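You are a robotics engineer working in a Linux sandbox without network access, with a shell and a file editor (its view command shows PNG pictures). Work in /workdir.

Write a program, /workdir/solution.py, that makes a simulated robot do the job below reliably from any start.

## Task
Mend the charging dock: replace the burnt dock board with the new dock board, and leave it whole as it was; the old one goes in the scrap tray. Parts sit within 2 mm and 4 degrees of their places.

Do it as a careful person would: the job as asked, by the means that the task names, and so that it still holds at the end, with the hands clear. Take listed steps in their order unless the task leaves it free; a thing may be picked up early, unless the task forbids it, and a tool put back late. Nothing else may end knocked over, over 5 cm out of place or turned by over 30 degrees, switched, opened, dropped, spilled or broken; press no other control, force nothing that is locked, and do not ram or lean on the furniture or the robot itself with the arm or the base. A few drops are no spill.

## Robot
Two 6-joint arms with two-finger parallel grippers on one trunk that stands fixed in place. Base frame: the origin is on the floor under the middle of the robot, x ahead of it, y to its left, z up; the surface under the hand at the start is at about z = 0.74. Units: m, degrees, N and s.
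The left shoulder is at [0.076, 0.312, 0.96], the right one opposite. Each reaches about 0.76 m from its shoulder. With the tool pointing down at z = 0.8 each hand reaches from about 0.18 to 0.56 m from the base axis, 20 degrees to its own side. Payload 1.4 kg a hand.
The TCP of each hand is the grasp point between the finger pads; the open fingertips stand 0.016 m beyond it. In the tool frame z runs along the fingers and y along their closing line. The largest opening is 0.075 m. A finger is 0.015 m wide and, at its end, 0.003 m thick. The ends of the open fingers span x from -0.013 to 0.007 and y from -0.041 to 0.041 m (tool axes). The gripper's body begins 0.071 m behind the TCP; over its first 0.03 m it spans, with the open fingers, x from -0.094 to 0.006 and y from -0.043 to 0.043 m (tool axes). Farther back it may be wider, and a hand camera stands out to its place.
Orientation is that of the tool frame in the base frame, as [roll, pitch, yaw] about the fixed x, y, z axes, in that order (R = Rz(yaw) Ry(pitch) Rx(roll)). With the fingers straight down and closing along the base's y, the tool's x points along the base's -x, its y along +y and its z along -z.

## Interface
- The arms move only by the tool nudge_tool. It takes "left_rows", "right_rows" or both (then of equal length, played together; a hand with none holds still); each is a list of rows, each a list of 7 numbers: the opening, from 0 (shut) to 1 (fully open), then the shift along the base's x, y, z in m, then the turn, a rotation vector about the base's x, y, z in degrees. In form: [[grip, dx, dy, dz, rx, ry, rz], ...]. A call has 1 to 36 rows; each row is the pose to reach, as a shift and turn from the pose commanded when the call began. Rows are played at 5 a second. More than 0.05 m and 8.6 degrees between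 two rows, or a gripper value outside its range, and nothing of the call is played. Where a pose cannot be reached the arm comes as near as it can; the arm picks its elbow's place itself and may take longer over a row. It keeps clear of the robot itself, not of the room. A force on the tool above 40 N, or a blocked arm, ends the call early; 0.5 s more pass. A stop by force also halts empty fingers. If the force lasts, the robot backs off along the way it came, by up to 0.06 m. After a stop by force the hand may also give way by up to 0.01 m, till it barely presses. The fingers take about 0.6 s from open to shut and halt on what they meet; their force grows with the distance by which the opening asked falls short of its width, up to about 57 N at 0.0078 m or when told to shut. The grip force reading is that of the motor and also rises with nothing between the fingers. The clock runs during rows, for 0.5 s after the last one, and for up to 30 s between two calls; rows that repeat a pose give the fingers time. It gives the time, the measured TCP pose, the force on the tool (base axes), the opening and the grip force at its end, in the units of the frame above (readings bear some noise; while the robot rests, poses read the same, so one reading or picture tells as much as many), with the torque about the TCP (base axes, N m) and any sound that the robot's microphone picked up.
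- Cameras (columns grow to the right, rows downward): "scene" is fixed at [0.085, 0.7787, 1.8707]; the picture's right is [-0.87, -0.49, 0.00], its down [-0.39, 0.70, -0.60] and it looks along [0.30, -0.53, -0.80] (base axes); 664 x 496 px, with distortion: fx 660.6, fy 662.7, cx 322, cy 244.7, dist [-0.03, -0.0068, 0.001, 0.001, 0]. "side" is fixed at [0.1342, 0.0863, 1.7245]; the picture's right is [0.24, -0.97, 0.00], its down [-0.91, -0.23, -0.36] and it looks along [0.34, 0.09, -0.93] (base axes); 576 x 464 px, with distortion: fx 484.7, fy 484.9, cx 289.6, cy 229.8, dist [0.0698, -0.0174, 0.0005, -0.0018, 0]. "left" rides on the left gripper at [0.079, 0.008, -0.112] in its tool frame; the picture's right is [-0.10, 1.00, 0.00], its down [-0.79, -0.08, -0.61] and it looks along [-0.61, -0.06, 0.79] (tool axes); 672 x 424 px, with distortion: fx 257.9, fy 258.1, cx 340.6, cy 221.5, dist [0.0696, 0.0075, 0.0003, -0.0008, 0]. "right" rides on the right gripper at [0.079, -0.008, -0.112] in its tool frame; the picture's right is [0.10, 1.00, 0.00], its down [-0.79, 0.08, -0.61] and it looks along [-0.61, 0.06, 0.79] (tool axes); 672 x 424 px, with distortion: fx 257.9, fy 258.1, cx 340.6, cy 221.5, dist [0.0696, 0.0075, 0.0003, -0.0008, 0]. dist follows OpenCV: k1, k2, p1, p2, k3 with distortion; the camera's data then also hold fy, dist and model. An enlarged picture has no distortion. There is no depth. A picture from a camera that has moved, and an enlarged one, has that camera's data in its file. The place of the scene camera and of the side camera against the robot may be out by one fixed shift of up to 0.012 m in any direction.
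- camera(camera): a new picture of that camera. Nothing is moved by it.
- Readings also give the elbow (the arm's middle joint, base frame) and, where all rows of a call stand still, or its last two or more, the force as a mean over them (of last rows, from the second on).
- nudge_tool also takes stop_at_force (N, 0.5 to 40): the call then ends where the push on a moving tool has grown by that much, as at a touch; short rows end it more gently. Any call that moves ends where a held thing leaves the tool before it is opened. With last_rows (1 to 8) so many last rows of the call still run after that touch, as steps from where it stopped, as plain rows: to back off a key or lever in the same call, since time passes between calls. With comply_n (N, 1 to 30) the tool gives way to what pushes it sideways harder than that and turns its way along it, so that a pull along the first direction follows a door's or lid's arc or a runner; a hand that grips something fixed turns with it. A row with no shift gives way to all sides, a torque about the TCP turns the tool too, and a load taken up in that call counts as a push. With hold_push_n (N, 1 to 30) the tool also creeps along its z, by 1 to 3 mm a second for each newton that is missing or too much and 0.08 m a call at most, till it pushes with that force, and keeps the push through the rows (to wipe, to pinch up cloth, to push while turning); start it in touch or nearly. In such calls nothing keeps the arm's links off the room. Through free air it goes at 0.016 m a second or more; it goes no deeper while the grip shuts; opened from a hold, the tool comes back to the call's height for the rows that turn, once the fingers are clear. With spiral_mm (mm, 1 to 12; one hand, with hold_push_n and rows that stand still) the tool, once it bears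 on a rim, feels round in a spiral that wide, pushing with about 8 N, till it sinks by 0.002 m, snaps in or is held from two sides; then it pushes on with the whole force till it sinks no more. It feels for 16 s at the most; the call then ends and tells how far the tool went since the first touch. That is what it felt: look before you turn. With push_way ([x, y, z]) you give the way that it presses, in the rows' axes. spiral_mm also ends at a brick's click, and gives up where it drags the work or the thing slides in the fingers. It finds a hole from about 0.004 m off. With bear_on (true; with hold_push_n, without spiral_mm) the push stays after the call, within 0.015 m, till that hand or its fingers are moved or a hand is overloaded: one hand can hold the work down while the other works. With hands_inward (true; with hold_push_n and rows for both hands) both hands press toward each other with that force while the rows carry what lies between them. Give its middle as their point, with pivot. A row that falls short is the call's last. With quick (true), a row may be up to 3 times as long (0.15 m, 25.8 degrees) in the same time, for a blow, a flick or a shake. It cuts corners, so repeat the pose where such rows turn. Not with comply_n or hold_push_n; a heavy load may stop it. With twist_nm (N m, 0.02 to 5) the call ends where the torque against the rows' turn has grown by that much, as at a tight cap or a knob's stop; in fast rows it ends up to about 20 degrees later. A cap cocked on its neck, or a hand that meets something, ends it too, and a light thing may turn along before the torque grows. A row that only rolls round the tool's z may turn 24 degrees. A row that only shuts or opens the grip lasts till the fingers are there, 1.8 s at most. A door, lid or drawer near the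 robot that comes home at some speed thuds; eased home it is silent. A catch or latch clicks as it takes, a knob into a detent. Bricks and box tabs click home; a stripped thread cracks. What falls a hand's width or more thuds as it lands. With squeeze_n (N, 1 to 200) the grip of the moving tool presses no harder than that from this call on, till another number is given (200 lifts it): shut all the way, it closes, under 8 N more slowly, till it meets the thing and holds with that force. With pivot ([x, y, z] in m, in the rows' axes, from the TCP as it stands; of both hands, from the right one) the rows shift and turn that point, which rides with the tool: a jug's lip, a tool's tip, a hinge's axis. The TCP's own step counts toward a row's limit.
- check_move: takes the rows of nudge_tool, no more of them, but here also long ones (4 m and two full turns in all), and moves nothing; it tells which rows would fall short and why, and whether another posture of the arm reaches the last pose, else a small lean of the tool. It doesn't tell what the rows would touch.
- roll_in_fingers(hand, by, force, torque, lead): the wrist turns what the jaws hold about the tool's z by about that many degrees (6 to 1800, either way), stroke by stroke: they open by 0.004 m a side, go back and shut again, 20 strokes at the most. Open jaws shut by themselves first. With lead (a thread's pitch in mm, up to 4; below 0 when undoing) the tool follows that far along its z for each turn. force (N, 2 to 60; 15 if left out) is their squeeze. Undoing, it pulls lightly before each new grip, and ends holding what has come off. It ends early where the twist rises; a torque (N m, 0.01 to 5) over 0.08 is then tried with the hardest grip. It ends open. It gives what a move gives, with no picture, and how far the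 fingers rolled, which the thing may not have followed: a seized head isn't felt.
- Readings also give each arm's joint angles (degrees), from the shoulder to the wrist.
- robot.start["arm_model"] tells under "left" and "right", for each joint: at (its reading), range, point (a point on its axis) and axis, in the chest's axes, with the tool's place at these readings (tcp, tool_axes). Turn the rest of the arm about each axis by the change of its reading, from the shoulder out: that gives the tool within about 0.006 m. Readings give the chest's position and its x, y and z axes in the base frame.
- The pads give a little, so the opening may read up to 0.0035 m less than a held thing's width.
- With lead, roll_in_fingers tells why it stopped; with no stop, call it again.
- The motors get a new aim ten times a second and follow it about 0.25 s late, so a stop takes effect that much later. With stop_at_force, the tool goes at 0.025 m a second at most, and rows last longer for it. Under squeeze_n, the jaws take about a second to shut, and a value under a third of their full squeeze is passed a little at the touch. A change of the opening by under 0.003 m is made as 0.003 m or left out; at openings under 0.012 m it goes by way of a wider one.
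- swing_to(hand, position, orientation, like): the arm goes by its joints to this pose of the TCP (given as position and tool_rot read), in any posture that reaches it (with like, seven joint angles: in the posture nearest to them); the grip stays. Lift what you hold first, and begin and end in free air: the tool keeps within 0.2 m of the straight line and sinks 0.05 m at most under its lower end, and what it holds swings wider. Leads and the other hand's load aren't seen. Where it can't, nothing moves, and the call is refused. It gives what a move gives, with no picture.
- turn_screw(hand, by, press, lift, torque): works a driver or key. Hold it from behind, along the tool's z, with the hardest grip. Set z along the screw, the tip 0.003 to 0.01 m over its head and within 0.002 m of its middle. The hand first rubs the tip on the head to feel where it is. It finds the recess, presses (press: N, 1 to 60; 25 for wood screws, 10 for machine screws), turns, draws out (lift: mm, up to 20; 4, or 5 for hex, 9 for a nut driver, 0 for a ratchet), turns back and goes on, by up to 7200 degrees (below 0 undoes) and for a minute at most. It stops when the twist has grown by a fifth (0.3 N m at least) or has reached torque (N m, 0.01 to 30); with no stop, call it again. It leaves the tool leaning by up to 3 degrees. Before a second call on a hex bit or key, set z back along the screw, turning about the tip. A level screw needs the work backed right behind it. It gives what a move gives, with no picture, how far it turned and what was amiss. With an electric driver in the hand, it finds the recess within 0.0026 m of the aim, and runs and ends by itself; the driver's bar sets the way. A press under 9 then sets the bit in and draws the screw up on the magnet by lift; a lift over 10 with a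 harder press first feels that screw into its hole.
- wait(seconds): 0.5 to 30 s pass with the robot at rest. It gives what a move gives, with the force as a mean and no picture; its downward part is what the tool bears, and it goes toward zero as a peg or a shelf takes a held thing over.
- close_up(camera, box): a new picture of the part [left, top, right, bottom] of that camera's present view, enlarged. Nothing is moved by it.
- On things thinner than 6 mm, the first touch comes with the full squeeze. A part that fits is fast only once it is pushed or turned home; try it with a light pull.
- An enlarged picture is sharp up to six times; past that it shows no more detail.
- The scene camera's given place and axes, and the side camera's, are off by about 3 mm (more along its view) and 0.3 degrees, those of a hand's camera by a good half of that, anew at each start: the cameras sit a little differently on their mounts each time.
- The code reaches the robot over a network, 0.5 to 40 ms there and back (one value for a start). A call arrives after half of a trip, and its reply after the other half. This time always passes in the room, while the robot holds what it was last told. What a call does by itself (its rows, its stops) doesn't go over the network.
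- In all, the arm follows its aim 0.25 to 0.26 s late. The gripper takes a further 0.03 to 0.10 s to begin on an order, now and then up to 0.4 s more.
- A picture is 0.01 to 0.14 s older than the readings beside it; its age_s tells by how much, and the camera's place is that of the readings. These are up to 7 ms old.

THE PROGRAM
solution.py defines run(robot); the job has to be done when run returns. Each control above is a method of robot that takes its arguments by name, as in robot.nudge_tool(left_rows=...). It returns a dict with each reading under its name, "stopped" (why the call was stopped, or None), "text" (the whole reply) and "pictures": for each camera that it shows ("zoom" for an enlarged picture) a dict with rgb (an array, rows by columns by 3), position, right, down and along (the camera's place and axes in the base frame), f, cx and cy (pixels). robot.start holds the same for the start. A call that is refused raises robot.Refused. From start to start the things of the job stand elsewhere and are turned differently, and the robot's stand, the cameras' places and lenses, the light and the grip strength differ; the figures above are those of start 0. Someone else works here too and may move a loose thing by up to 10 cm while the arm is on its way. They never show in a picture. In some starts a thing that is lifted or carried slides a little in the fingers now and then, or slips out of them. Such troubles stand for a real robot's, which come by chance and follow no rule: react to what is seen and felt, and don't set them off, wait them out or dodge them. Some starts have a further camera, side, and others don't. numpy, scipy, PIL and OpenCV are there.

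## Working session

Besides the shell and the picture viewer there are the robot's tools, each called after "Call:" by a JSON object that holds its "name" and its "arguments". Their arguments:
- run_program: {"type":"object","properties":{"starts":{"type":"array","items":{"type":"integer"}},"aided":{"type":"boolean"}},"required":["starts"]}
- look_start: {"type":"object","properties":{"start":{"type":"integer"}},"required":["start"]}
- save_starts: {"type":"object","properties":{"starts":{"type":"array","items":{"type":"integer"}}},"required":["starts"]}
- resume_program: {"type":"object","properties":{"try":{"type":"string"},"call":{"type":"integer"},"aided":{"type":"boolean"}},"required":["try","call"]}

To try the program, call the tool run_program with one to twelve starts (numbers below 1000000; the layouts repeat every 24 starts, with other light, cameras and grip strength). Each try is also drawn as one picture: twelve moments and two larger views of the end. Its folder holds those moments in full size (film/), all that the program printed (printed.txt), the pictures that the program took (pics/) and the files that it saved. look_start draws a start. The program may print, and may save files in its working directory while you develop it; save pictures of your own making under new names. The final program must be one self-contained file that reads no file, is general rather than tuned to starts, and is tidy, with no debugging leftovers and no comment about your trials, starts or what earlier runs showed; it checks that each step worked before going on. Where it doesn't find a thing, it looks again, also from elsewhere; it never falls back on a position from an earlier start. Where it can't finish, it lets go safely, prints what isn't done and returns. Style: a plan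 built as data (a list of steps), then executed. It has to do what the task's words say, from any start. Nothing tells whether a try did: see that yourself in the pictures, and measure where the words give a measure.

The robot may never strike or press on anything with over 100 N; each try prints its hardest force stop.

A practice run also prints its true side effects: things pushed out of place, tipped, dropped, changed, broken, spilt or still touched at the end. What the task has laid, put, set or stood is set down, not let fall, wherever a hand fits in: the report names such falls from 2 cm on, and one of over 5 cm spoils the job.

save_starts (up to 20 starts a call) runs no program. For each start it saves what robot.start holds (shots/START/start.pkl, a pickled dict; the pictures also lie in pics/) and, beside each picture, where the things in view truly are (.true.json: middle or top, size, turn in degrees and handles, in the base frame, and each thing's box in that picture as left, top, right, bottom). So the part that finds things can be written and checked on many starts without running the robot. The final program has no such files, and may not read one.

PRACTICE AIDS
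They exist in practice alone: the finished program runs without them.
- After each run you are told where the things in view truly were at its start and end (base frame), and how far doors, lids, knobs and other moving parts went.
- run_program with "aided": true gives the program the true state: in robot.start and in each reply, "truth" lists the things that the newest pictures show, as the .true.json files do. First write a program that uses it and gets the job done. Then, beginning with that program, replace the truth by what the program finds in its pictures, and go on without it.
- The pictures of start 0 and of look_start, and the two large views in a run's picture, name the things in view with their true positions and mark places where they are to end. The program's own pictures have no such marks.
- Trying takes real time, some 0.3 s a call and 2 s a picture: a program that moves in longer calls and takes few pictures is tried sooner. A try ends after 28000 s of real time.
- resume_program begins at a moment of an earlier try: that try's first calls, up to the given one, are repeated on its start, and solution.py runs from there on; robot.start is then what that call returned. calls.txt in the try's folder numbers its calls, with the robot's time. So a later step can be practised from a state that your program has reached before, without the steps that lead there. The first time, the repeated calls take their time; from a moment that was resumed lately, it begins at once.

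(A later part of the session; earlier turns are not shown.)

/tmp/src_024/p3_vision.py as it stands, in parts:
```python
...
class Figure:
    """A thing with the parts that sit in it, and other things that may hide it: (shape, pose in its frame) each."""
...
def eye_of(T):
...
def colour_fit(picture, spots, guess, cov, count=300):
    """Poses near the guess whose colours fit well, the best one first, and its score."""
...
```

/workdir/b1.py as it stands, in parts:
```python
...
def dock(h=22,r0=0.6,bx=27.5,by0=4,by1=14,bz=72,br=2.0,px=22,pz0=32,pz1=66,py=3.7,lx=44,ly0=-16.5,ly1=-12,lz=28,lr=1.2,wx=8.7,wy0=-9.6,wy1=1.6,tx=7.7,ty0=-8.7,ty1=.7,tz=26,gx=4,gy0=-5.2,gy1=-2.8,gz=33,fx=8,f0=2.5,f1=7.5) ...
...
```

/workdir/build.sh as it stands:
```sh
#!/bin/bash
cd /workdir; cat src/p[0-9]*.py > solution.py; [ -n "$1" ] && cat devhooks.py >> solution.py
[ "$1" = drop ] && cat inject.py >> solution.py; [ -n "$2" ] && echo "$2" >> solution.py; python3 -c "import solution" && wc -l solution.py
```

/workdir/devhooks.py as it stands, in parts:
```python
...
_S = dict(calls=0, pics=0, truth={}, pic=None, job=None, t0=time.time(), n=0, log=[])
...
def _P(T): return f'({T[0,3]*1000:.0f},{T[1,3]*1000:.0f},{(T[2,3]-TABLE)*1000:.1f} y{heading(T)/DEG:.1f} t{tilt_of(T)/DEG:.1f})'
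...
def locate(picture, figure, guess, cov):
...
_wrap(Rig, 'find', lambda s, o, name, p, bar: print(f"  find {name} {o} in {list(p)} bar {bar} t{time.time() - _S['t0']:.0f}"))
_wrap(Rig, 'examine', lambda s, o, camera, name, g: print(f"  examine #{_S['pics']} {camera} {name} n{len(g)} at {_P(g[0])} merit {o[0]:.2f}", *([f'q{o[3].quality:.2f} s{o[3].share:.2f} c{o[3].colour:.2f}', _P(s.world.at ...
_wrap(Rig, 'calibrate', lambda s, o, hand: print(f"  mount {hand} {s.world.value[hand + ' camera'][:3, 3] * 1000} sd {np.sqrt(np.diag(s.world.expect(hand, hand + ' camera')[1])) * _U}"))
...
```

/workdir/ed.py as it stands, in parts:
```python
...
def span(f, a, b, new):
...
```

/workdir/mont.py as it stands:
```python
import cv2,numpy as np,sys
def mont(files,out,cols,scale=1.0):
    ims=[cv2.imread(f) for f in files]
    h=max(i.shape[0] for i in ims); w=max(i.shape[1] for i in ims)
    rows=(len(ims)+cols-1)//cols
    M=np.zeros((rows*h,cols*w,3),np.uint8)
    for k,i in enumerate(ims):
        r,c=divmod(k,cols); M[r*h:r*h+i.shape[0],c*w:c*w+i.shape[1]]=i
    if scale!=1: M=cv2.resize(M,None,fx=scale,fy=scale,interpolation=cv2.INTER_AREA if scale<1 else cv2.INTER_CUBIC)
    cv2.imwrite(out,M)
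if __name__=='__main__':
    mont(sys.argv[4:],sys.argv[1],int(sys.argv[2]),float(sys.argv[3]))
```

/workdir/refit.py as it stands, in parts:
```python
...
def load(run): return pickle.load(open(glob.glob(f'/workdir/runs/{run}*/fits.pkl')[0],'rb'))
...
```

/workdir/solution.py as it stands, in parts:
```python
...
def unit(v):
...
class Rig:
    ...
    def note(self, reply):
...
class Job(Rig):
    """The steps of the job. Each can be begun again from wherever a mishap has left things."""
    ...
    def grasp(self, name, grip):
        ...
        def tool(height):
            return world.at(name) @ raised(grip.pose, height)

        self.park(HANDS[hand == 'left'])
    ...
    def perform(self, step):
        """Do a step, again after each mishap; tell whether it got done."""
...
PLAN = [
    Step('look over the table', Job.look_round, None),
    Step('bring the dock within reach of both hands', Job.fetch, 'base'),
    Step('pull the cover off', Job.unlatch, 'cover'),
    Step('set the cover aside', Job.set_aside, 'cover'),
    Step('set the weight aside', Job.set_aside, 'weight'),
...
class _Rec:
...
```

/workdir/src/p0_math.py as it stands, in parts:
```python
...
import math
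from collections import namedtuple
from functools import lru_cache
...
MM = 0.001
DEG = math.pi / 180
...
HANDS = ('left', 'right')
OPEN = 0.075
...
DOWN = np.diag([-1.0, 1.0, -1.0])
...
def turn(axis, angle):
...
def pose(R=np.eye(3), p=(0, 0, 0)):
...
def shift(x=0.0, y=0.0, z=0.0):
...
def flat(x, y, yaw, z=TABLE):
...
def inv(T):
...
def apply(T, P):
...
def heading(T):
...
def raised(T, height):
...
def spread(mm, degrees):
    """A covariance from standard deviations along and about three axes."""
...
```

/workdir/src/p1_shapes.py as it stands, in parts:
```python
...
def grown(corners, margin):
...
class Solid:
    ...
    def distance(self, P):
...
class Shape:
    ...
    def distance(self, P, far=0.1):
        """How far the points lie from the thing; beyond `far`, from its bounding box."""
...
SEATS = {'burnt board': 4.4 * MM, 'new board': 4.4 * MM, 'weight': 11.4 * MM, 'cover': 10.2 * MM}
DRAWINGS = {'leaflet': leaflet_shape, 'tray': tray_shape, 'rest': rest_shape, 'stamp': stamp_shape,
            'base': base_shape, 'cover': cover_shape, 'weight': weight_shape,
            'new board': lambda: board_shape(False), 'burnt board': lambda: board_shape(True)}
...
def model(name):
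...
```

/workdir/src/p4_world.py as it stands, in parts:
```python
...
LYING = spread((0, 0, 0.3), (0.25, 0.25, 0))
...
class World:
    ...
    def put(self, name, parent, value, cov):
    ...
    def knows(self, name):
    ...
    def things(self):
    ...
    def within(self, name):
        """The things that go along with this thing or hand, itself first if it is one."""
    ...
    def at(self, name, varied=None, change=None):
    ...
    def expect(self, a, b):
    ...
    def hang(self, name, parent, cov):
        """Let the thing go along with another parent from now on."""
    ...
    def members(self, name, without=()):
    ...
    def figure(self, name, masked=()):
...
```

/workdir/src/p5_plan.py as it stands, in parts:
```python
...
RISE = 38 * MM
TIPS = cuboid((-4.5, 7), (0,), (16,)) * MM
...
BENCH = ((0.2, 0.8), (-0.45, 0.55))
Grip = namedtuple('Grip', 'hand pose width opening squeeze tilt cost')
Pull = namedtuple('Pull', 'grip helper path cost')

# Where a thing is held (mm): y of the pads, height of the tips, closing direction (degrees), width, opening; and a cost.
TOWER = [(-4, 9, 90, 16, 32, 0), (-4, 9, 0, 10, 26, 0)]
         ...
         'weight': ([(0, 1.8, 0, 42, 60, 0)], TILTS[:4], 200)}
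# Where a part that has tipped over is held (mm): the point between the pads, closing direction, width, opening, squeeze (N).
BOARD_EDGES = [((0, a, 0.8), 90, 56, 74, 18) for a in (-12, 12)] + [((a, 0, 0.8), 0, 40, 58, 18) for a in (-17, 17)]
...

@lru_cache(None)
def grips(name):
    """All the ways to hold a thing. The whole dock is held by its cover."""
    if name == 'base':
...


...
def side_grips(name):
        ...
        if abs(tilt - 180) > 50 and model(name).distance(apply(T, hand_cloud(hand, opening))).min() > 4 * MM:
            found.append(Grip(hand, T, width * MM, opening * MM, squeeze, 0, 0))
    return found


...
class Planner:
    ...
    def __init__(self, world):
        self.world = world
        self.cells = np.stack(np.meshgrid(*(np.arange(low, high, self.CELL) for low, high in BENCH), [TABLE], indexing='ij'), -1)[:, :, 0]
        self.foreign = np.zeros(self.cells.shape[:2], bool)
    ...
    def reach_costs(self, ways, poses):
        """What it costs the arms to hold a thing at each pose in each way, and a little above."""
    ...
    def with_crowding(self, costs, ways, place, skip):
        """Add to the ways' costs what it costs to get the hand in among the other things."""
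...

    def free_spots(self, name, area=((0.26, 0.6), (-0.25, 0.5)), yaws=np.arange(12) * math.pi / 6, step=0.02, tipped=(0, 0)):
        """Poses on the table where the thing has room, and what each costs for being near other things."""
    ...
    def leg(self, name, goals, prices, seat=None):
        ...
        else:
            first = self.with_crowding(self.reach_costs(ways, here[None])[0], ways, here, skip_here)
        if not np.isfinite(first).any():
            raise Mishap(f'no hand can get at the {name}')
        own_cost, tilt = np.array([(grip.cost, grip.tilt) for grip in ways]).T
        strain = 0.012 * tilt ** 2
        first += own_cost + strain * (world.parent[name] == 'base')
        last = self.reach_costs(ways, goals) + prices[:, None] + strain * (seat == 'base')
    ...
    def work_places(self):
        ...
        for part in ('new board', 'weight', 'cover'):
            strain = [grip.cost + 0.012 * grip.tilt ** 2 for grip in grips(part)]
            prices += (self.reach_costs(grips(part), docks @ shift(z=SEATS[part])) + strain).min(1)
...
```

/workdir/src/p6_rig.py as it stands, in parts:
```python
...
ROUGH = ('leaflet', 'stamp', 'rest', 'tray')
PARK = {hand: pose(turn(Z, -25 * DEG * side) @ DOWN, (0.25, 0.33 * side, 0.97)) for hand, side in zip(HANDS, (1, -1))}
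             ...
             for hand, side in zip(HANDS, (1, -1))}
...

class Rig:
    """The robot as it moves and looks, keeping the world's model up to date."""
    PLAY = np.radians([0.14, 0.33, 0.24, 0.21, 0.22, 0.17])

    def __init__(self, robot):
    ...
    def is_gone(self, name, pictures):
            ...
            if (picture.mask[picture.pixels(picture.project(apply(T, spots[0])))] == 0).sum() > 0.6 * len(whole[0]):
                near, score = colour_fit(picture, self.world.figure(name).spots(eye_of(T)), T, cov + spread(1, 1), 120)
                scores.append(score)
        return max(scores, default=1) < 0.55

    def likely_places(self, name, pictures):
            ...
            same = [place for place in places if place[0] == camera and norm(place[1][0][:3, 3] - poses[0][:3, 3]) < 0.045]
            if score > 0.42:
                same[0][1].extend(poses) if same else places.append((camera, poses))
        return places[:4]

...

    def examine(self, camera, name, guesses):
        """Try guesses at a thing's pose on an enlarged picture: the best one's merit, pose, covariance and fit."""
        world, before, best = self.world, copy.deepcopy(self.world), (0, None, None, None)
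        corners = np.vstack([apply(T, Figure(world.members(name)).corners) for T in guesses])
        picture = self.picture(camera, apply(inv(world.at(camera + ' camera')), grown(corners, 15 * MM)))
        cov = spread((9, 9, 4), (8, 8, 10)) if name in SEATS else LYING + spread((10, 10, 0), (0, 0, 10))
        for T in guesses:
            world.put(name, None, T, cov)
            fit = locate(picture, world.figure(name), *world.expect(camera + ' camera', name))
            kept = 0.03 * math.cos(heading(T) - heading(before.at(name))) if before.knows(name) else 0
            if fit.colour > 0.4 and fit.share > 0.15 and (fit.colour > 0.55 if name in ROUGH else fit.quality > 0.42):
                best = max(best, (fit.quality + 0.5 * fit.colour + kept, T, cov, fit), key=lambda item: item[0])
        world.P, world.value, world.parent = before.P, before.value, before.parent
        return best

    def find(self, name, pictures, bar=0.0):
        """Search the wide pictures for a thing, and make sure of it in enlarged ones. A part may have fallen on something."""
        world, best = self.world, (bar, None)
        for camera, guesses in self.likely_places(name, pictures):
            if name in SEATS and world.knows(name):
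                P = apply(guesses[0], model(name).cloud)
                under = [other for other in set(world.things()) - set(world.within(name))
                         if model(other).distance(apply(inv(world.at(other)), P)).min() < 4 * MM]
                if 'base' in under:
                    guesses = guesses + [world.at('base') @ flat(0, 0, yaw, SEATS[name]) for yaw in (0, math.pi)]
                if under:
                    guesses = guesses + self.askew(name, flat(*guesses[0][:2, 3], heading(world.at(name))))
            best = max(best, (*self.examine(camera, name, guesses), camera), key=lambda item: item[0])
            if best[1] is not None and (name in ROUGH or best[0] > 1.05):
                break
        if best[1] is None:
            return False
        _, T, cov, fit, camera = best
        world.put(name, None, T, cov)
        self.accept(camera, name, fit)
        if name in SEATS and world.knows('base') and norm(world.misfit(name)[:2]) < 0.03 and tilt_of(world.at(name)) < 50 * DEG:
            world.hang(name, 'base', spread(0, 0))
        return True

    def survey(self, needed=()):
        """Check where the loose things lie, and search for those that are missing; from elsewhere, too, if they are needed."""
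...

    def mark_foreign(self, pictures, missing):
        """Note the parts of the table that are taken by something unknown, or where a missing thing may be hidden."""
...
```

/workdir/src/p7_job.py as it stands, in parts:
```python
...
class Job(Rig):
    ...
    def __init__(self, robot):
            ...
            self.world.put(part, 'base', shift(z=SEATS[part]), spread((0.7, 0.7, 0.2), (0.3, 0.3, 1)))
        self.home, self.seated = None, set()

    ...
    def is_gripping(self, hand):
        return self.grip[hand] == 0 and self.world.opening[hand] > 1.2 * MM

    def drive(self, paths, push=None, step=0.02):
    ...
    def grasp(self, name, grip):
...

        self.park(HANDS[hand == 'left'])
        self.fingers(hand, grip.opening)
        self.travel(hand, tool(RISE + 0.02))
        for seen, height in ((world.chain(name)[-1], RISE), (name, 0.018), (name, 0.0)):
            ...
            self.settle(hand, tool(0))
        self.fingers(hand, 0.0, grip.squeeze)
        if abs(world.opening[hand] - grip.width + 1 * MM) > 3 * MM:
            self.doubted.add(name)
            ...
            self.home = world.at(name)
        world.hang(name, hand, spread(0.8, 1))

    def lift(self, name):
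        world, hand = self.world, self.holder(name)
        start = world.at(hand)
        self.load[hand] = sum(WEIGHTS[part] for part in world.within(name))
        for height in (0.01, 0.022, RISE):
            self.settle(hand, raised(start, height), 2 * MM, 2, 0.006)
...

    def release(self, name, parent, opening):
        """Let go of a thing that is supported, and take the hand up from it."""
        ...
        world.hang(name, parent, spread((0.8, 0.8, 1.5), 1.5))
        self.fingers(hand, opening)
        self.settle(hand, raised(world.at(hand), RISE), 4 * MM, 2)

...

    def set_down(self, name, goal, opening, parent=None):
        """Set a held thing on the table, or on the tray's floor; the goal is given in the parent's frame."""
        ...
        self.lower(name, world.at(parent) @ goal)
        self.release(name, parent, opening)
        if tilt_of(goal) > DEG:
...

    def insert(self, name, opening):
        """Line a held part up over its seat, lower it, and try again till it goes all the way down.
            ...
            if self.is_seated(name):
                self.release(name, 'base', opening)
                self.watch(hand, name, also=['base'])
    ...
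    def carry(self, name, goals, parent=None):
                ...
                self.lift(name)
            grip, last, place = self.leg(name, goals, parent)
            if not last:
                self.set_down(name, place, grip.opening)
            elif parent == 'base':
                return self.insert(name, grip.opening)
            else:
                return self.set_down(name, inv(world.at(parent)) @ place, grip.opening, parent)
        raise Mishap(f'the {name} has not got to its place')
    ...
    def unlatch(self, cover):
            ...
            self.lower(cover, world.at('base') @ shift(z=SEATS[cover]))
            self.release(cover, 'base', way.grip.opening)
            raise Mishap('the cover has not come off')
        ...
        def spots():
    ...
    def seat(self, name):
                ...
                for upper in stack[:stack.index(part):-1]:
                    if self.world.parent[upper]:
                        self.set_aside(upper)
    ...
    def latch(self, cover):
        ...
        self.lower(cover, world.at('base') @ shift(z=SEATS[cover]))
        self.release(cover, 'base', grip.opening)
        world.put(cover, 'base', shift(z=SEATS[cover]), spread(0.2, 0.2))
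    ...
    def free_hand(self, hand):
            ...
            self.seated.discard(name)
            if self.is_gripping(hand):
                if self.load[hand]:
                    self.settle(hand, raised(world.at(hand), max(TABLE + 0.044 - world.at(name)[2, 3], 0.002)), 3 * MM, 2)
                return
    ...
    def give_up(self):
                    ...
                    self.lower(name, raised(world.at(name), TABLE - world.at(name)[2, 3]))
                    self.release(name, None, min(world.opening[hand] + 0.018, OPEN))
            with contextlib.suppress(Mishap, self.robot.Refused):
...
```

Call:
{"name": "run_program", "arguments": {"starts": [47]}}

```text
start 47: the program ran to its end; ended at 24 s after 16 calls; force stops 0; side effects: none; picture: runs/026_start47/film.png
truly, at the start (base frame, m): dock base middle [0.493, 0.144, 0.75], turned -102.0 degrees; new dock board middle [0.483, 0.391, 0.758], turned 42.0 degrees; dock cover middle [0.493, 0.144, 0.781], turned -102.0 degrees; burnt dock board middle [0.493, 0.144, 0.759], turned -102.0 degrees; dock scrap top [0.575, -0.17, 0.744], turned -93.0 degrees; rubber stamp middle [0.375, 0.1, 0.779], turned -86.0 degrees; board rest middle [0.52, 0.354, 0.747], turned -115.0 degrees; scrap tray middle [0.575, -0.17, 0.754], turned -93.0 degrees
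truly, at the end (base frame, m): dock base middle [0.493, 0.144, 0.75], turned -102.0 degrees; new dock board middle [0.483, 0.391, 0.758], turned 42.0 degrees; dock cover middle [0.493, 0.144, 0.781], turned -102.0 degrees; burnt dock board middle [0.493, 0.144, 0.759], turned -102.0 degrees; dock scrap top [0.575, -0.17, 0.744], turned -93.0 degrees; board rest middle [0.52, 0.354, 0.747], turned -115.0 degrees; rubber stamp middle [0.375, 0.1, 0.779], turned -86.0 degrees; scrap tray middle [0.575, -0.17, 0.754], turned -93.0 degrees
89,131,7.7 y-101.9 t0.5)
  see#7 c7 scene base ok q0.78 s1.00 c0.93 inn [24.8 -5.8  7.7  0.1 -0.5 15.6] sd [12.  11.9  5.1  0.4  0.4 10. ] (494,136,-0.0 y-101.8 t0.1)  
  find base True in ['side', 'scene'] bar 0.0 t10
  examine #8 scene new board n16 at (488,380,3.0 y39.7 t0.1) merit 1.05 q0.64 s0.70 c0.81 (485,385,6.4 y41.6 t8.7)
  examine #9 side new board n16 at (486,385,3.0 y41.8 t0.0) merit 1.12 q0.71 s0.73 c0.81 (486,386,-2.1 y41.6 t8.7)
  see#9 c9 side new board ok q0.71 s0.73 c0.81 inn [ 0.2  0.2 -5.1 -8.1 -3.1 -0.4] sd [10.3 10.3  6.3  8.   8.  10. ] (485,385,2.5 y41.5 t8.7)  
  find new board True in ['side', 'scene'] bar 0.95 t22
  travel c10 right (250,-330,230.8 y-155.1 t179.7) err [-0.5 -0.4  0.8]
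  travel c11 left (250,329,231.2 y154.9 t179.8) err [ 0.2 -1.1  1.2]
  fingers c12 left (0.075,) -> 74.9 0.0N
  travel c13 left (292,352,99.0 y120.1 t135.5) err [-1.4  0.  -1.6]
clock: 23.3
left_position: [0.292, 0.3521, 0.839]
left_tool_rot: [179.7, 44.5, 120.1]
left_wrist_force: [-0.2, -1.4, -0.4]
left_ft_torque: [0.03, 0.02, 0.02]
left_grip_width: 0.0749
left_grasp_force: 0.1
left_joint angles: [-33.6, 3.5, 0.0, 139.9, 39.6, 45.6, -94.6]
left_elbow: [0.09, 0.3201, 1.2239]
right_position: [0.2493, -0.3304, 0.9707]
right_tool_rot: [-179.7, 0.0, -155.1]
right_wrist_force: [0.0, 0.0, 0.5]
right_ft_torque: [0.01, 0.0, -0.01]
right_grip_width: 0.0749
right_grasp_force: 0.1
right_joint angles: [-2.8, -9.4, 0.0, 115.3, 74.0, 90.3, -27.7]
right_elbow: [0.0371, -0.299, 1.2199]
left joints allow a turn about the tool's z of: [20.0, -230.0]
chest position: [-0.0, 0.0001, 0.96]
chest axes: [[1.0, 0.0, 0.0], [0.0, 1.0, 0.0], [0.0, 0.0, 1.0]]
  travel c14 left (294,352,71.6 y119.6 t135.4) err [0.6 0.1 1. ]
clock: 24.3
left_position: [0.294, 0.3522, 0.8116]
left_tool_rot: [179.1, 44.6, 119.6]
left_wrist_force: [0.2, 0.5, 0.7]
left_ft_torque: [0.02, 0.05, -0.03]
left_grip_width: 0.0749
left_grasp_force: 0.0
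left_joint angles: [-33.5, 8.8, 0.0, 142.5, 31.3, 45.5, -94.6]
left_elbow: [0.11, 0.333, 1.221]
right_position: [0.2493, -0.3305, 0.9707]
right_tool_rot: [-179.7, 0.0, -155.1]
right_wrist_force: [-0.2, -0.4, -0.1]
right_ft_torque: [-0.02, -0.01, 0.01]
right_grip_width: 0.0749
right_grasp_force: 0.1
right_joint angles: [-2.8, -9.4, 0.0, 115.3, 74.0, 90.3, -27.7]
right_elbow: [0.0371, -0.299, 1.2199]
left joints allow a turn about the tool's z of: [20.0, -40.0]
chest position: [-0.0, 0.0001, 0.96]
chest axes: [[1.0, 0.0, 0.0], [0.0, 1.0, 0.0], [0.0, 0.0, 1.0]]
```

```bash
cd /workdir && python3 mont.py v/m.jpg 3 0.7 runs/025_start47/film/0[6-9]* runs/025_start47/film/1* 2>&1 | tail -1; ls v/m.jpg; head -3 mont.py; f=runs/025_start47/printed.txt; sed -n '453,720p' $f | grep "leg \|While\|DROP\|STEP" | cut -c1-130 | head -30
```

```text
v/m.jpg
import cv2,numpy as np,sys
def mont(files,out,cols,scale=1.0):
    ims=[cv2.imread(f) for f in files]
While trying to seat the weight: the weight does not go into its seat
  leg weight left tilt 0 w42 goal True (260,30,0.0 y-60.0 t0.0) t924
  leg new board left tilt 0 w16 goal True (429,187,4.4 y-61.3 t0.0) t944
  leg new board left tilt 0 w16 goal True (430,187,4.4 y-61.3 t0.0) t962
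  leg weight left tilt 0 w42 goal True (429,187,11.4 y-61.0 t0.0) t988
  leg weight left tilt 0 w42 goal True (429,187,11.4 y-61.0 t0.0) t1003
STEP seat the cover c559 t1031
  leg cover left tilt 0 w56 goal True (429,188,10.2 y-61.3 t0.0) t1033
  leg cover left tilt 0 w56 goal True (429,188,10.2 y-61.1 t0.0) t1046
DROP 8 cover over row 1 high 33
While trying to seat the cover: a move was stopped (injected drop)
  leg cover left tilt 0 w56 goal True (429,188,10.2 y-61.0 t0.0) t1064
DROP 9 cover over row 2 high 32
While trying to seat the cover: a move was stopped (injected drop)
  leg cover left tilt 0 w56 goal False (333,328,31.3 y30.0 t106.0) t1085
  leg cover left tilt 0 w56 goal False (333,328,31.3 y30.0 t106.0) t1107
  leg cover left tilt 0 w56 goal True (301,349,7.1 y30.0 t14.1) t1128
While trying to seat the cover: the left hand has met something
  leg cover left tilt 0 w56 goal True (301,349,7.1 y30.0 t14.1) t1140
While trying to seat the cover: the left hand has met something
  leg cover left tilt 0 w56 goal True (301,349,7.1 y30.0 t14.1) t1152
While trying to seat the cover: the left hand has met something
  leg cover left tilt 0 w56 goal True (301,349,7.1 y30.0 t14.1) t1163
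While trying to seat the cover: the left hand has met something
  leg cover left tilt 0 w56 goal True (301,349,7.1 y30.0 t14.1) t1175
While trying to seat the cover: the left hand has met something
  leg cover left tilt 0 w56 goal True (301,349,7.1 y30.0 t14.1) t1185
While trying to seat the cover: the left hand has met something
  leg cover left tilt 0 w56 goal True (301,349,7.1 y30.0 t14.1) t1197
While trying to seat the cover: the left hand has met something
```

View /workdir/v/m.jpg

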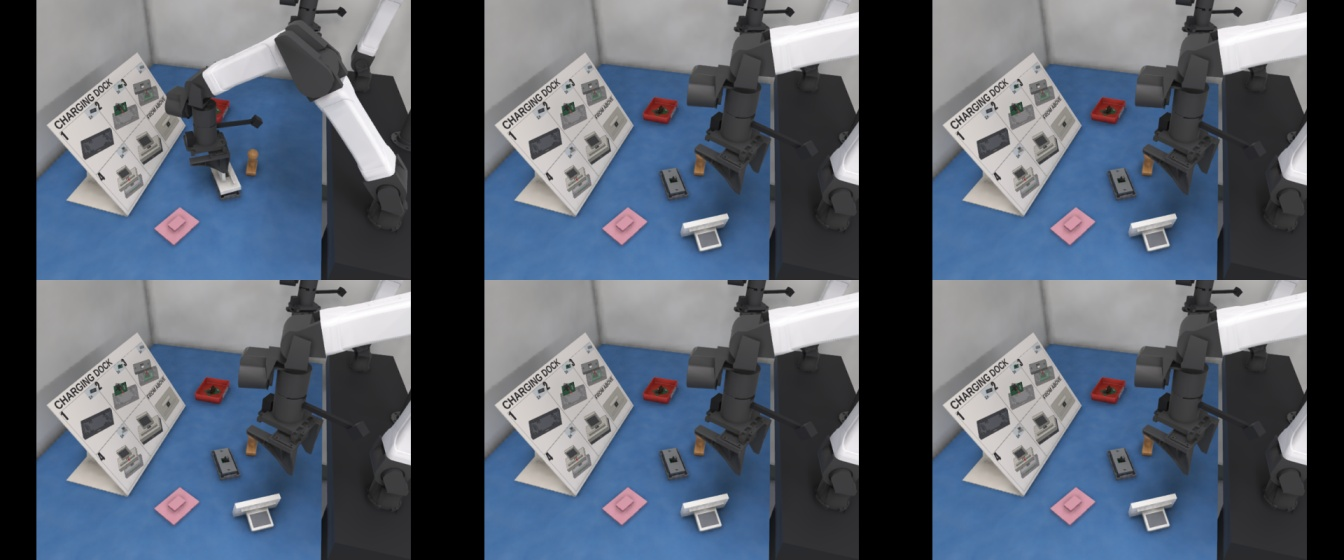

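```bash
cd /workdir && cp -r src /tmp/src_025 && python3 - <<'E'
import sys; sys.path.insert(0,'/workdir'); from ed import *
sub('p0', "from collections import namedtuple", "from collections import Counter, namedtuple")
sub('p5', "'hand pose width opening squeeze tilt cost')", "'hand pose width opening squeeze tilt cost strain')")
span('p5', "# Where a thing is held (mm)", "# Where a part that has tipped", '''# Where a thing is held (mm): x and y of the pads, height of the tips, closing direction (degrees), width, opening; and a cost.
TOWER = [(0, -4, 9, 90, 16, 32, 0), (0, -4, 9, 0, 10, 26, 0)]
BACK_REST = [(0, 9.4, 36, 90, 55.6, 75, 0), (0, 9.4, 41, 0, 10.2, 28, 2)]
FLANKS = [(0, 0, 1.8, 0, 42, 60, 0), (0, 0, 1.8, 0, 42, 50, 14), (-28, 0, 1.8, 0, 42, 52, 18), (28, 0, 1.8, 0, 42, 52, 18)]
TILTS = (-12, 0, 8, 16, 24, 32, 39, 45)
HOLDS = {'new board': (TOWER, TILTS, 35), 'burnt board': (TOWER, TILTS, 35), 'cover': (BACK_REST, TILTS, 200),
         'weight': (FLANKS, TILTS[:4], 200)}
''')
span('p5', '    """All the ways to hold a thing.', "@lru_cache(None)\ndef side_grips", '''    """All the ways to hold a thing; their strain is what they cost more inside the dock. The whole dock is held by its cover."""
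    if name == 'base':
        return [grip._replace(pose=shift(z=SEATS['cover']) @ grip.pose, cost=grip.cost + grip.strain / 4) for grip in grips('cover')]
    holds, tilts, squeeze = HOLDS[name]
    found = []
    for hand, (x, y, height, way, width, opening, cost), flip, tilt in itertools.product(HANDS, holds, (0, 180), tilts):
        R = turn(Z, (way + flip) * DEG) @ DOWN @ turn(Y, -tilt * DEG)
        p = (np.array([x, y, 0]) - R @ (1, 0, 10)) * MM
        p[2] = height * MM - (TIPS @ R[2]).min()
        strain = 0.012 * tilt ** 2 + 10 * abs(x)
        found.append(Grip(hand, pose(R, p), width * MM, opening * MM, squeeze, tilt, cost + 0.04 * abs(tilt), strain))
    return found


def kind(name, grip):
    """What grips have in common that differ only in their tilt."""
    return name, grip.hand, grip.opening, *grip.pose[:3, 1].round()


''')
sub('p5', "squeeze, 0, 0))", "squeeze, 0, 0, 0))")
sub('p5', """        own_cost, tilt = np.array([(grip.cost, grip.tilt) for grip in ways]).T
        strain = 0.012 * tilt ** 2
""", """        own_cost, strain = np.array([(grip.cost, grip.strain) for grip in ways]).T
""")
sub('p5', """            first = self.with_crowding(self.reach_costs(ways, here[None])[0], ways, here, skip_here)
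""", """            first = self.with_crowding(self.reach_costs(ways, here[None])[0], ways, here, skip_here)
            first += [8 * max(self.failures[kind(name, grip)] - 1, 0) for grip in ways]
""")
sub('p5', "strain = [grip.cost + 0.012 * grip.tilt ** 2 for grip in grips(part)]", "strain = [grip.cost + grip.strain for grip in grips(part)]")
sub('p5', """        self.world = world
        self.cells""", """        self.world, self.failures = world, Counter()
        self.cells""")
sub('p5', "    def free_spots(self", '''    def vantage(self, name):
        """An empty hand and a pose from which its camera sees a thing from close by; no hand if it is out of reach."""
        P = apply(self.world.at(name), model(name).hull)
        x, y = P[:, :2].mean(0)
        place = flat(x, y, math.atan2(y, x), P[:, 2].max() + 0.012)
        ways = [grip for grip in grips('cover') if not self.world.within(grip.hand)]
        costs = self.with_crowding(self.reach_costs(ways, place[None])[0] + [grip.cost for grip in ways], ways, place, ())
        if not np.isfinite(costs).any():
            return None, None
        return ways[costs.argmin()].hand, place @ ways[costs.argmin()].pose

    def free_spots(self''')

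sub('p6', """                near, score = colour_fit(picture, self.world.figure(name).spots(eye_of(T)), T, cov + spread(1, 1), 120)
                scores.append(score)
""", """                scores.append(colour_fit(picture, self.world.figure(name).spots(eye_of(T)), T, cov + spread(1, 1), 120)[1])
""")
sub('p6', """            if score > 0.42:
                same[0][1].extend(poses) if same else places.append((camera, poses))
""", """            if score > 0.42 and same:
                same[0][1].extend(poses)
            elif score > 0.42:
                places.append((camera, poses))
""")
span('p6', "    def examine(self", "    def mark_foreign", '''    def examine(self, camera, name, guesses):
        """Try guesses at a thing's pose on an enlarged picture, and return the best sighting, if there is any."""
        world, before, sightings = self.world, copy.deepcopy(self.world), []
        corners = np.vstack([apply(T, Figure(world.members(name)).corners) for T in guesses])
        picture = self.picture(camera, apply(inv(world.at(camera + ' camera')), grown(corners, 15 * MM)))
        cov = spread((9, 9, 6), (8, 8, 10)) if name in SEATS else LYING + spread((10, 10, 0), (0, 0, 10))
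        loyalty = 0.15 if name in ('base', 'weight') else 0.03
        for T in guesses:
            world.put(name, None, T, cov)
            fit = locate(picture, world.figure(name), *world.expect(camera + ' camera', name))
            turned = 1 - math.cos(heading(T) - heading(before.at(name))) if before.knows(name) else 0
            if fit.colour > 0.4 and fit.share > 0.15 and (fit.colour > 0.55 if name in ROUGH else fit.quality > 0.42):
                sightings.append(Sighting(fit.quality + 0.5 * fit.colour - loyalty * turned, camera, T, cov, fit))
            if sightings and sightings[-1].merit > 1.15:
                break
        world.P, world.value, world.parent = before.P, before.value, before.parent
        return sorted(sightings, key=lambda sighting: sighting.merit)[-1:]

    def believe(self, name, sighting):
        self.world.put(name, None, sighting.guess, sighting.cov)
        self.accept(sighting.camera, name, sighting.fit)

    def inspect(self, name):
        """Whether a hand's camera, from close by, sees a part where it is believed to lie."""
        hand, goal = self.planner.vantage(name)
        if hand is None:
            return False
        self.travel(hand, goal)
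        here = self.world.at(name)
        sightings = self.examine(hand, name, [raised(here, height) for height in (0, 8 * MM, 16 * MM)])
        if sightings:
            self.believe(name, sightings[0])
            self.look(hand, name)
        self.park(hand)
        return bool(sightings)

    def find(self, name, pictures, bar):
        """Search the wide pictures for a thing, and make sure of it in enlarged ones. A part may have fallen on something."""
        world, sightings = self.world, []
        astray = name in SEATS and world.knows(name)
        for camera, guesses in self.likely_places(name, pictures):
            P = apply(guesses[0], model(name).cloud)
            under = [other for other in set(world.things()) - set(world.within(name))
                     if astray and model(other).distance(apply(inv(world.at(other)), P)).min() < 4 * MM]
            if 'base' in under:
                guesses = [world.at('base') @ flat(0, 0, yaw, SEATS[name]) for yaw in (0, math.pi)] + guesses
            if under:
                guesses = guesses + self.askew(name, flat(*P[:, :2].mean(0), heading(world.at(name))))
            sightings += self.examine(camera, name, guesses)
            if sightings and (name in ROUGH or sightings[-1].merit > 1.05):
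                break
        for sighting in sorted(sightings, key=lambda sighting: -sighting.merit):
            if name in ROUGH or sighting.merit > bar:
                last = world.at(name) if astray else None
                self.believe(name, sighting)
                self.doubted.update([name] * astray)
                if not astray or self.inspect(name):
                    return True
                world.put(name, None, last, sighting.cov)
        return False

    def survey(self, needed=()):
        """Check where the loose things lie, and search for those that are missing; from elsewhere, too, if they are needed."""
        world = self.world
        pictures = {camera: self.picture(camera) for camera in world.cameras if camera not in HANDS}
        loose = [name for name in DRAWINGS if world.parent.get(name) is None
                 or name in self.doubted and world.parent[name] in ('base', 'tray') and not self.latched]
        missing = [name for name in loose if name in self.doubted or not world.knows(name) or self.is_gone(name, pictures)]
        self.doubted.update(missing)
        missing = [name for name in missing if not self.find(name, pictures, 0.9)]
        for lookout, bar in zip([None, PARK] + LOOKOUTS, (0.9, 0.85, 0.8, 0.7, 0)):
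            if not set(missing) & set(needed):
                break
            for hand in HANDS:
                if lookout and not world.within(hand):
                    self.park(hand, lookout[hand])
            pictures = {camera: self.picture(camera) for camera in (world.cameras if lookout else HANDS)} | ({} if lookout else pictures)
            missing = [name for name in missing if not self.find(name, pictures, bar)]
        self.doubted -= set(missing) - set(needed)
        self.mark_foreign(pictures, [name for name in missing if world.knows(name)])
        return missing

''')
sub('p6', "\n\n\nclass Rig:", "\nSighting = namedtuple('Sighting', 'merit camera guess cov fit')\n\n\nclass Rig:")

sub('p7', "self.home, self.seated = None, set()", "self.home, self.seated, self.taken = None, set(), dict.fromkeys(HANDS)")
sub('p7', """        return self.grip[hand] == 0 and self.world.opening[hand] > 1.2 * MM
""", '''        """Whether the fingers are shut on what they took, and not on something thinner that lay under it."""
        return bool(self.taken[hand]) and self.world.opening[hand] > max(self.taken[hand].width - 0.015, 1.2 * MM)
''')
sub('p7', """        self.park(HANDS[hand == 'left'])
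        self.fingers(hand, grip.opening)
""", """        self.planner.failures[kind(name, grip)] += 1
        self.park(HANDS[hand == 'left'])
        self.fingers(hand, grip.opening)
""")
sub('p7', """        self.fingers(hand, 0.0, grip.squeeze)
""", """        self.taken[hand] = grip
        self.fingers(hand, 0.0, grip.squeeze)
""")
sub('p7', """        world.hang(name, hand, spread(0.8, 1))
""", """        world.hang(name, hand, spread(0.8, 1))
        self.planner.failures[kind(name, grip)] -= 1

    def open_fingers(self, hand):
        self.fingers(hand, self.taken[hand].opening)
        self.taken[hand] = None
""")
sub('p7', "def release(self, name, parent, opening):", "def release(self, name, parent):")
sub('p7', """        self.fingers(hand, opening)
        self.settle(hand, raised(world.at(hand), RISE), 4 * MM, 2)""", """        self.open_fingers(hand)
        self.settle(hand, raised(world.at(hand), RISE), 4 * MM, 2)""")
sub('p7', "def set_down(self, name, goal, opening, parent=None):", "def set_down(self, name, goal, parent=None):")
sub('p7', "self.release(name, parent, opening)", "self.release(name, parent)")
sub('p7', "def insert(self, name, opening):", "def insert(self, name):")
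sub('p7', "self.release(name, 'base', opening)", "self.release(name, 'base')")
sub('p7', "grip, last, place = self.leg(name, goals, parent)\n            if not last", "_, last, place = self.leg(name, goals, parent)\n            if not last")
sub('p7', "self.set_down(name, place, grip.opening)", "self.set_down(name, place)")
sub('p7', "self.insert(name, grip.opening)", "self.insert(name)")
sub('p7', "@ place, grip.opening, parent)", "@ place, parent)")
sub('p7', "self.release(cover, 'base', way.grip.opening)", "self.release(cover, 'base')")
sub('p7', "self.release(cover, 'base', grip.opening)", "self.release(cover, 'base')")
sub('p7', """        if self.is_gripping(hand):
            self.fingers(hand, min(world.opening[hand] + 0.018, OPEN))
""", """        if self.taken[hand]:
            self.open_fingers(hand)
""")
sub('p7', "self.release(name, None, min(world.opening[hand] + 0.018, OPEN))", "self.release(name, None)")
sub('p7', "if self.world.parent[upper]:", "if self.world.parent[upper] or self.is_in_the_way(upper):")
sub('devhooks.py', """merit {o[0]:.2f}", *([f'q{o[3].quality:.2f} s{o[3].share:.2f} c{o[3].colour:.2f}', _P(s.world.at(camera + ' camera') @ o[3].pose)] if o[0] else [])))""",
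 """t{time.time() - _S['t0']:.0f}", *[f"merit {x.merit:.2f} q{x.fit.quality:.2f} s{x.fit.share:.2f} c{x.fit.colour:.2f} {_P(s.world.at(camera + ' camera') @ x.fit.pose)}" for x in o]))""")
E
./build.sh dev; grep -n "camera$\|close_up" runs/025_start47/calls.txt | tail -32 | tr '\n' ';'; ls -la runs/025_start47/case06.pkl
```

```text
2131 solution.py
656:656 837.6 s close_up;657:657 838.8 s close_up;663:663 853.8 s camera;664:664 853.9 s camera;665:665 854.4 s camera;666:666 854.4 s camera;672:672 868.9 s camera;673:673 869.0 s camera;674:674 869.4 s camera;675:675 869.4 s camera;681:681 884.0 s camera;682:682 884.0 s camera;683:683 884.5 s camera;684:684 884.6 s camera;690:690 899.2 s camera;691:691 899.2 s camera;692:692 899.6 s camera;693:693 899.7 s camera;699:699 914.1 s camera;700:700 914.1 s camera;701:701 914.6 s camera;702:702 914.6 s camera;708:708 928.9 s camera;709:709 928.9 s camera;710:710 929.4 s camera;711:711 929.4 s camera;717:717 943.9 s camera;718:718 943.9 s camera;719:719 944.4 s camera;720:720 944.4 s camera;726:726 958.6 s camera;727:727 958.6 s camera;-rw-r--r-- 1 agent agent 7154127 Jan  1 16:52 runs/025_start47/case06.pkl
```

```bash
cd /workdir && sed -n '644,662p' runs/025_start47/calls.txt | tr '\n' ';'; python3 - <<'E'
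import sys; sys.path.insert(0,'/workdir'); from ed import *
sub('p6', """        self.travel(hand, goal)
        here = self.world.at(name)
""", """        start, here = self.world.at(hand), self.world.at(name)
        self.travel(hand, goal)
""")
sub('p6', """        self.park(hand)
        return bool(sightings)""", """        self.park(hand, start)
        return bool(sightings)""")
E
cat > resume.py <<'E'

# ================= practice only: go on from a dumped state
def run(robot):
    c = pickle.load(open(CASE, 'rb')); now = robot.start
    r = _Rec(robot); r.start = c['start']
    j = Job(r); w = j.world
    w.P, w.value, w.parent, w.joints, w.opening = c['P'], c['value'], c['parent'], c['joints'], c['opening']
    j.doubted, j.latched, j.seated = set(c['doubted']), False, set(SEATED)
    j.note(robot.wait(seconds=0.5)); j.grip = {h: min(1, w.opening[h] / OPEN) for h in HANDS}
    try:
        for step in PLAN[FIRST:LAST]:
            if not j.perform(step): break
    except Exception: traceback.print_exc(file=__import__('sys').stdout)
    pickle.dump(_S['log'], open('fits.pkl', 'wb'))
E
./build.sh dev; cat resume.py >> solution.py; echo "CASE, SEATED, FIRST, LAST, ATTEMPTS = '/workdir/runs/025_start47/case06.pkl', ['new board', 'weight'], 8, 10, 4" >> solution.py
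```

```text
644 824.7 s nudge_tool;645 825.8 s nudge_tool;646 826.7 s nudge_tool;647 828.0 s nudge_tool;648 829.8 s nudge_tool;649 835.2 s nudge_tool;650 837.1 s nudge_tool;651 837.1 s camera;652 837.2 s camera;653 837.6 s camera;654 837.6 s close_up;655 837.6 s camera;656 837.6 s close_up;657 838.8 s close_up;658 841.7 s nudge_tool;659 845.8 s nudge_tool;660 847.3 s wait;661 849.5 s nudge_tool;662 853.8 s nudge_tool;2131 solution.py
```

Call:
{"name": "resume_program", "arguments": {"try": "025_start47", "call": 650, "aided": true}}

```text
start 47: the program ran to its end; ended at 908 s after 42 calls; force stops 0; side effects: none; picture: runs/027_start47/film.png
truly, at the start (base frame, m): dock base middle [0.493, 0.144, 0.75], turned -102.0 degrees; new dock board middle [0.483, 0.391, 0.758], turned 42.0 degrees; dock cover middle [0.493, 0.144, 0.781], turned -102.0 degrees; burnt dock board middle [0.493, 0.144, 0.759], turned -102.0 degrees; dock scrap top [0.575, -0.17, 0.744], turned -93.0 degrees; rubber stamp middle [0.375, 0.1, 0.779], turned -86.0 degrees; board rest middle [0.52, 0.354, 0.747], turned -115.0 degrees; scrap tray middle [0.575, -0.17, 0.754], turned -93.0 degrees
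truly, at the end (base frame, m): dock base middle [0.437, 0.183, 0.75], turned -60.0 degrees; new dock board middle [0.437, 0.183, 0.759], turned -60.0 degrees; steel weight middle [0.438, 0.182, 0.755], turned -60.0 degrees; dock cover middle [0.314, 0.342, 0.763], turned 30.0 degrees; burnt dock board middle [0.577, -0.176, 0.758], turned -138.0 degrees; dock scrap top [0.575, -0.17, 0.744], turned -93.0 degrees; board rest middle [0.52, 0.354, 0.747], turned -115.0 degrees; rubber stamp middle [0.375, 0.1, 0.779], turned -86.0 degrees; scrap tray middle [0.575, -0.17, 0.754], turned -93.0 degrees
 8.  10. ] (324,321,30.9 y29.9 t105.6) err [-5.2  4.9 -0.4] -0.1 tt106 
  travel c4 left (306,348,124.9 y137.3 t179.5) err [-0.4  1.1  2.1]
  examine #4 left cover n3 at (324,321,30.9 y29.9 t105.6) t669 merit 1.08 q0.64 s0.93 c0.88 (331,324,38.8 y30.6 t105.2)
  see#4 c5 left cover ok q0.64 s0.93 c0.88 inn [ 7.3  0.5 -1.2  0.4 -0.7  0.2] sd [15.3 10.1 11.   8.2  8.2 10.2] (326,322,38.3 y30.5 t105.1) err [-3.3  6.   7.3] 0.5 tt106 
  see#5 c6 left cover ok q0.65 s0.92 c0.88 inn [ 0.1 -0.2 -0.1 -0.1  0.  -0. ] sd [0.2 0.7 0.2 0.3 0.3 0.4] (326,322,38.4 y30.5 t105.1) err [-3.2  6.   7.3] 0.5 tt106 
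  travel c7 left (250,329,230.7 y154.8 t179.9) err [-0.3 -0.4  0.5]
  find cover True in ['side', 'scene'] bar 0.9 t671
  leg cover left tilt 0 w56 goal True (301,349,7.1 y30.0 t14.1) t672
  fingers c8 left (0.075,) -> 74.9 0.0N
  travel c9 left (273,408,18.1 y122.0 t134.3) err [-0.5 -2.5  6.9]
  see#6 c10 left cover ok q0.60 s0.85 c0.41 inn [ 4.4  2.4  8.3 -1.8  0.7 -0.7] sd [8.1 5.6 6.2 1.4 1.1 2.2] (317,321,33.7 y30.3 t105.8) err [-12.    4.7   2.3] 0.3 tt106 
  drive failed c11 left (265,397,19.4 y125.5 t134.2) F[-11.5, 8.1, 19.7] q [ -45.7   26.2  138.3   29.5   47.2 -108.1] lead [ 2.1  1.9  0.7 -4.4 -0.8  0.1] w74.2
While trying to seat the cover: the left hand has met something
  travel c14 left (251,333,225.0 y154.5 t179.5) err [ 1.3  2.7 -5. ]
  leg cover left tilt 0 w56 goal True (301,349,7.1 y30.0 t14.1) t688
  fingers c19 left (0.075,) -> 74.9 0.0N
  drive failed c20 left (265,404,18.3 y123.9 t131.7) F[-4.8, 0.8, 13.6] q [ -48.7   28.7  136.3   32.3   45.6 -113.7] lead [ 0.5  2.2  0.2 -3.7  2.  -0.3] w74.5
While trying to seat the cover: the left hand has met something
  travel c23 left (250,331,228.0 y154.8 t179.8) err [ 0.3  1.4 -2. ]
  leg cover left tilt 0 w56 goal True (297,315,11.3 y-150.0 t23.0) t702
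  fingers c28 left (0.075,) -> 74.9 0.1N
  drive failed c30 left (270,403,19.4 y-58.2 t144.1) F[-5.0, 2.3, 9.0] q [-55.6  37.3 133.   24.5  58.8  61.5] lead [ 1.   1.3  1.1 -3.5  1.4  1.2] w74.5
While trying to seat the cover: the left hand has met something
  travel c34 left (249,331,229.3 y155.3 t179.9) err [-0.5  1.  -0.7]
  leg cover left tilt 0 w56 goal True (297,315,11.3 y-150.0 t23.0) t720
  fingers c39 left (0.075,) -> 74.9 0.1N
  drive failed c41 left (270,401,19.2 y-58.0 t144.0) F[-4.4, 2.5, 8.4] q [-55.4  37.1 133.7  23.8  58.6  61.9] lead [ 0.8  1.5  0.4 -2.7  1.7  0.8] w74.5
While trying to seat the cover: the left hand has met something
```

```bash
cd /workdir && python3 - <<'E'
import sys; sys.path.insert(0,'/workdir'); from ed import *
sub('p6', """            self.believe(name, sightings[0])
            self.look(hand, name)
""", """            self.accept(hand, name, sightings[0].fit)
""")
span('p6', "    def believe(", "    def inspect(", "")
sub('p6', "                self.believe(name, sighting)\n", """                world.put(name, None, sighting.guess, sighting.cov)
                self.accept(sighting.camera, name, sighting.fit)
""")
sub('p7', """            return world.at(name) @ raised(grip.pose, height)
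""", """            T = world.at(name) @ grip.pose
            return pose(p=height * unit(Z - T[2, 1] * T[:3, 1])) @ T
""")
E
./build.sh dev; cat resume.py >> solution.py; echo "CASE, SEATED, FIRST, LAST, ATTEMPTS = '/workdir/runs/025_start47/case06.pkl', ['new board', 'weight'], 8, 9, 4" >> solution.py
```

```text
2128 solution.py
```

Call:
{"name": "resume_program", "arguments": {"try": "025_start47", "call": 650, "aided": true}}

```text
start 47: the program ran to its end; ended at 928 s after 77 calls; force stops 0; side effects: none; picture: runs/028_start47/film.png
truly, at the start (base frame, m): dock base middle [0.493, 0.144, 0.75], turned -102.0 degrees; new dock board middle [0.483, 0.391, 0.758], turned 42.0 degrees; dock cover middle [0.493, 0.144, 0.781], turned -102.0 degrees; burnt dock board middle [0.493, 0.144, 0.759], turned -102.0 degrees; dock scrap top [0.575, -0.17, 0.744], turned -93.0 degrees; rubber stamp middle [0.375, 0.1, 0.779], turned -86.0 degrees; board rest middle [0.52, 0.354, 0.747], turned -115.0 degrees; scrap tray middle [0.575, -0.17, 0.754], turned -93.0 degrees
truly, at the end (base frame, m): dock base middle [0.438, 0.182, 0.75], turned -61.0 degrees; new dock board middle [0.438, 0.182, 0.759], turned -61.0 degrees; steel weight middle [0.438, 0.182, 0.755], turned -60.0 degrees; dock cover middle [0.438, 0.182, 0.782], turned -60.0 degrees; burnt dock board middle [0.577, -0.176, 0.758], turned -138.0 degrees; dock scrap top [0.575, -0.17, 0.744], turned -93.0 degrees; rubber stamp middle [0.375, 0.1, 0.779], turned -86.0 degrees; board rest middle [0.52, 0.354, 0.747], turned -115.0 degrees; leaflet middle [0.746, 0.149, 0.873], turned -91.0 degrees; scrap tray middle [0.575, -0.17, 0.754], turned -93.0 degrees
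 inn [-0.5 -0.  -0.2  0.7  0.1  0.2] sd [1.5 1.6 1.  0.4 0.4 0.5] (431,186,-0.0 y-61.0 t0.0) err [-6.3  2.6  0.1] -1.0 tt0 
  settle c61 left (440,191,72.9 y-151.3 t err [0.8 0.3 0.9] 0.4 F[-0.9, 0.2, -0.8]
  see#23 c62 left cover ok q0.73 s0.91 c0.81 inn [-0. -0.  0.  0.  0.  0.] sd [0.5 0.5 0.6 0.6 0.6 0.6] (432,186,21.1 y-61.0 t0.4) err [-6.4  3.8 -0.1] 0.0 tt1 [ 0.3  1.1 10.9  0.4 -0.3 -0. ]
  see#23 c62 left base NO q0.32 s0.22 c0.42 inn [-0.8  0.9 -1.3  0.3  0.3  0.1] sd [1.9 2.  1.2 0.5 0.5 0.5] (431,186,-0.0 y-61.0 t0.0) err [-6.3  2.6  0.1] -1.0 tt0 
  settle c66 left (440,189,72.1 y-151.4 t err [ 0.1 -1.   0.1] 0.1 F[-0.2, 0.2, -0.7]
  see#24 c67 left cover ok q0.75 s0.91 c0.81 inn [ 0.  0. -0.  0. -0. -0.] sd [0.5 0.5 0.6 0.6 0.6 0.6] (431,185,20.3 y-61.1 t0.1) err [-7.2  2.6  1.2] -0.1 tt0 [ 0.9 -0.3 10.1  0.1  0.  -0.1]
  see#24 c67 left base NO q0.31 s0.18 c0.42 inn [ 0.1 -0.2  0.2  0.2  0.2  0.3] sd [2.1 2.3 1.3 0.5 0.5 0.5] (431,186,-0.0 y-61.0 t0.0) err [-6.3  2.6  0.1] -1.0 tt0 
  settle c68 left (440,191,71.7 y-151.3 t err [ 0.2  0.1 -0.3] 0.1 F[0.1, 0.3, -1.1]
  see#25 c69 left cover ok q0.75 s0.91 c0.81 inn [ 0. -0. -0. -0. -0. -0.] sd [0.5 0.5 0.6 0.6 0.6 0.6] (431,186,19.9 y-61.0 t0.1) err [-7.1  3.7  0.7] 0.0 tt0 [-0.   0.3  9.7  0.1  0.  -0. ]
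  see#25 c69 left base NO q0.28 s0.18 c0.42 inn [-0.7  0.3  0.   0.   0.2  0.4] sd [2.2 2.3 1.3 0.5 0.5 0.5] (431,186,-0.0 y-61.0 t0.0) err [-6.3  2.6  0.1] -1.0 tt0 
  lower c70 cover [0.2 0.8 0.7 0.1 0.  0.2] F[0.5, 0.1, 2.9]
  bear c71 left 2.5 F[0.1, -0.1, 3.0] [440.3 191.4 802.6] w54.9
  see#26 c72 left cover ok q0.81 s0.70 c0.81 inn [-0.   0.   0.1  0.1  0.  -0. ] sd [0.5 0.5 0.6 1.  1.  1. ] (431,187,10.9 y-60.7 t0.2) err [-6.7  4.5 -0.3] 0.3 tt0 [-0.5  1.1  0.7  0.2  0.1  0.3]
  see#26 c72 left base NO q0.30 s0.18 c0.39 inn [-0.1 -0.5 -1.7  0.1  0.1  0.3] sd [2.4 2.6 1.4 0.6 0.6 0.6] (431,186,-0.0 y-61.0 t0.0) err [-7.3  3.6  0.1] 0.0 tt0 
  bear c73 left 0 F[-0.4, 0.6, -0.1] [440.1 191.4 803.4] w54.9
  fingers c74 left (0.075,) -> 74.9 0.1N
  settle c75 left (440,191,100.4 y-150.5 t err [-0.2 -0.6  0.6] 0.5 F[0.7, 0.6, -0.6]
  see#27 c76 left cover ok q0.75 s0.93 c0.92 inn [ 0.1  0.2  0.6  0.   0.4 -0.1] sd [2.4 2.5 1.9 1.6 1.6 1.6] (431,187,12.1 y-60.6 t0.4) err [-6.8  4.3  0.9] -0.6 tt0 [-0.6  0.9  1.9  0.1  0.4  0.4]
  see#27 c76 left base NO q0.32 s0.18 c0.41 inn [-0.1 -0.2 -1.1  0.2  0.1  0.2] sd [2.6 2.8 1.7 0.6 0.6 0.7] (431,186,-0.0 y-61.0 t0.0) err [-7.3  3.6  0.1] 0.0 tt0
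```

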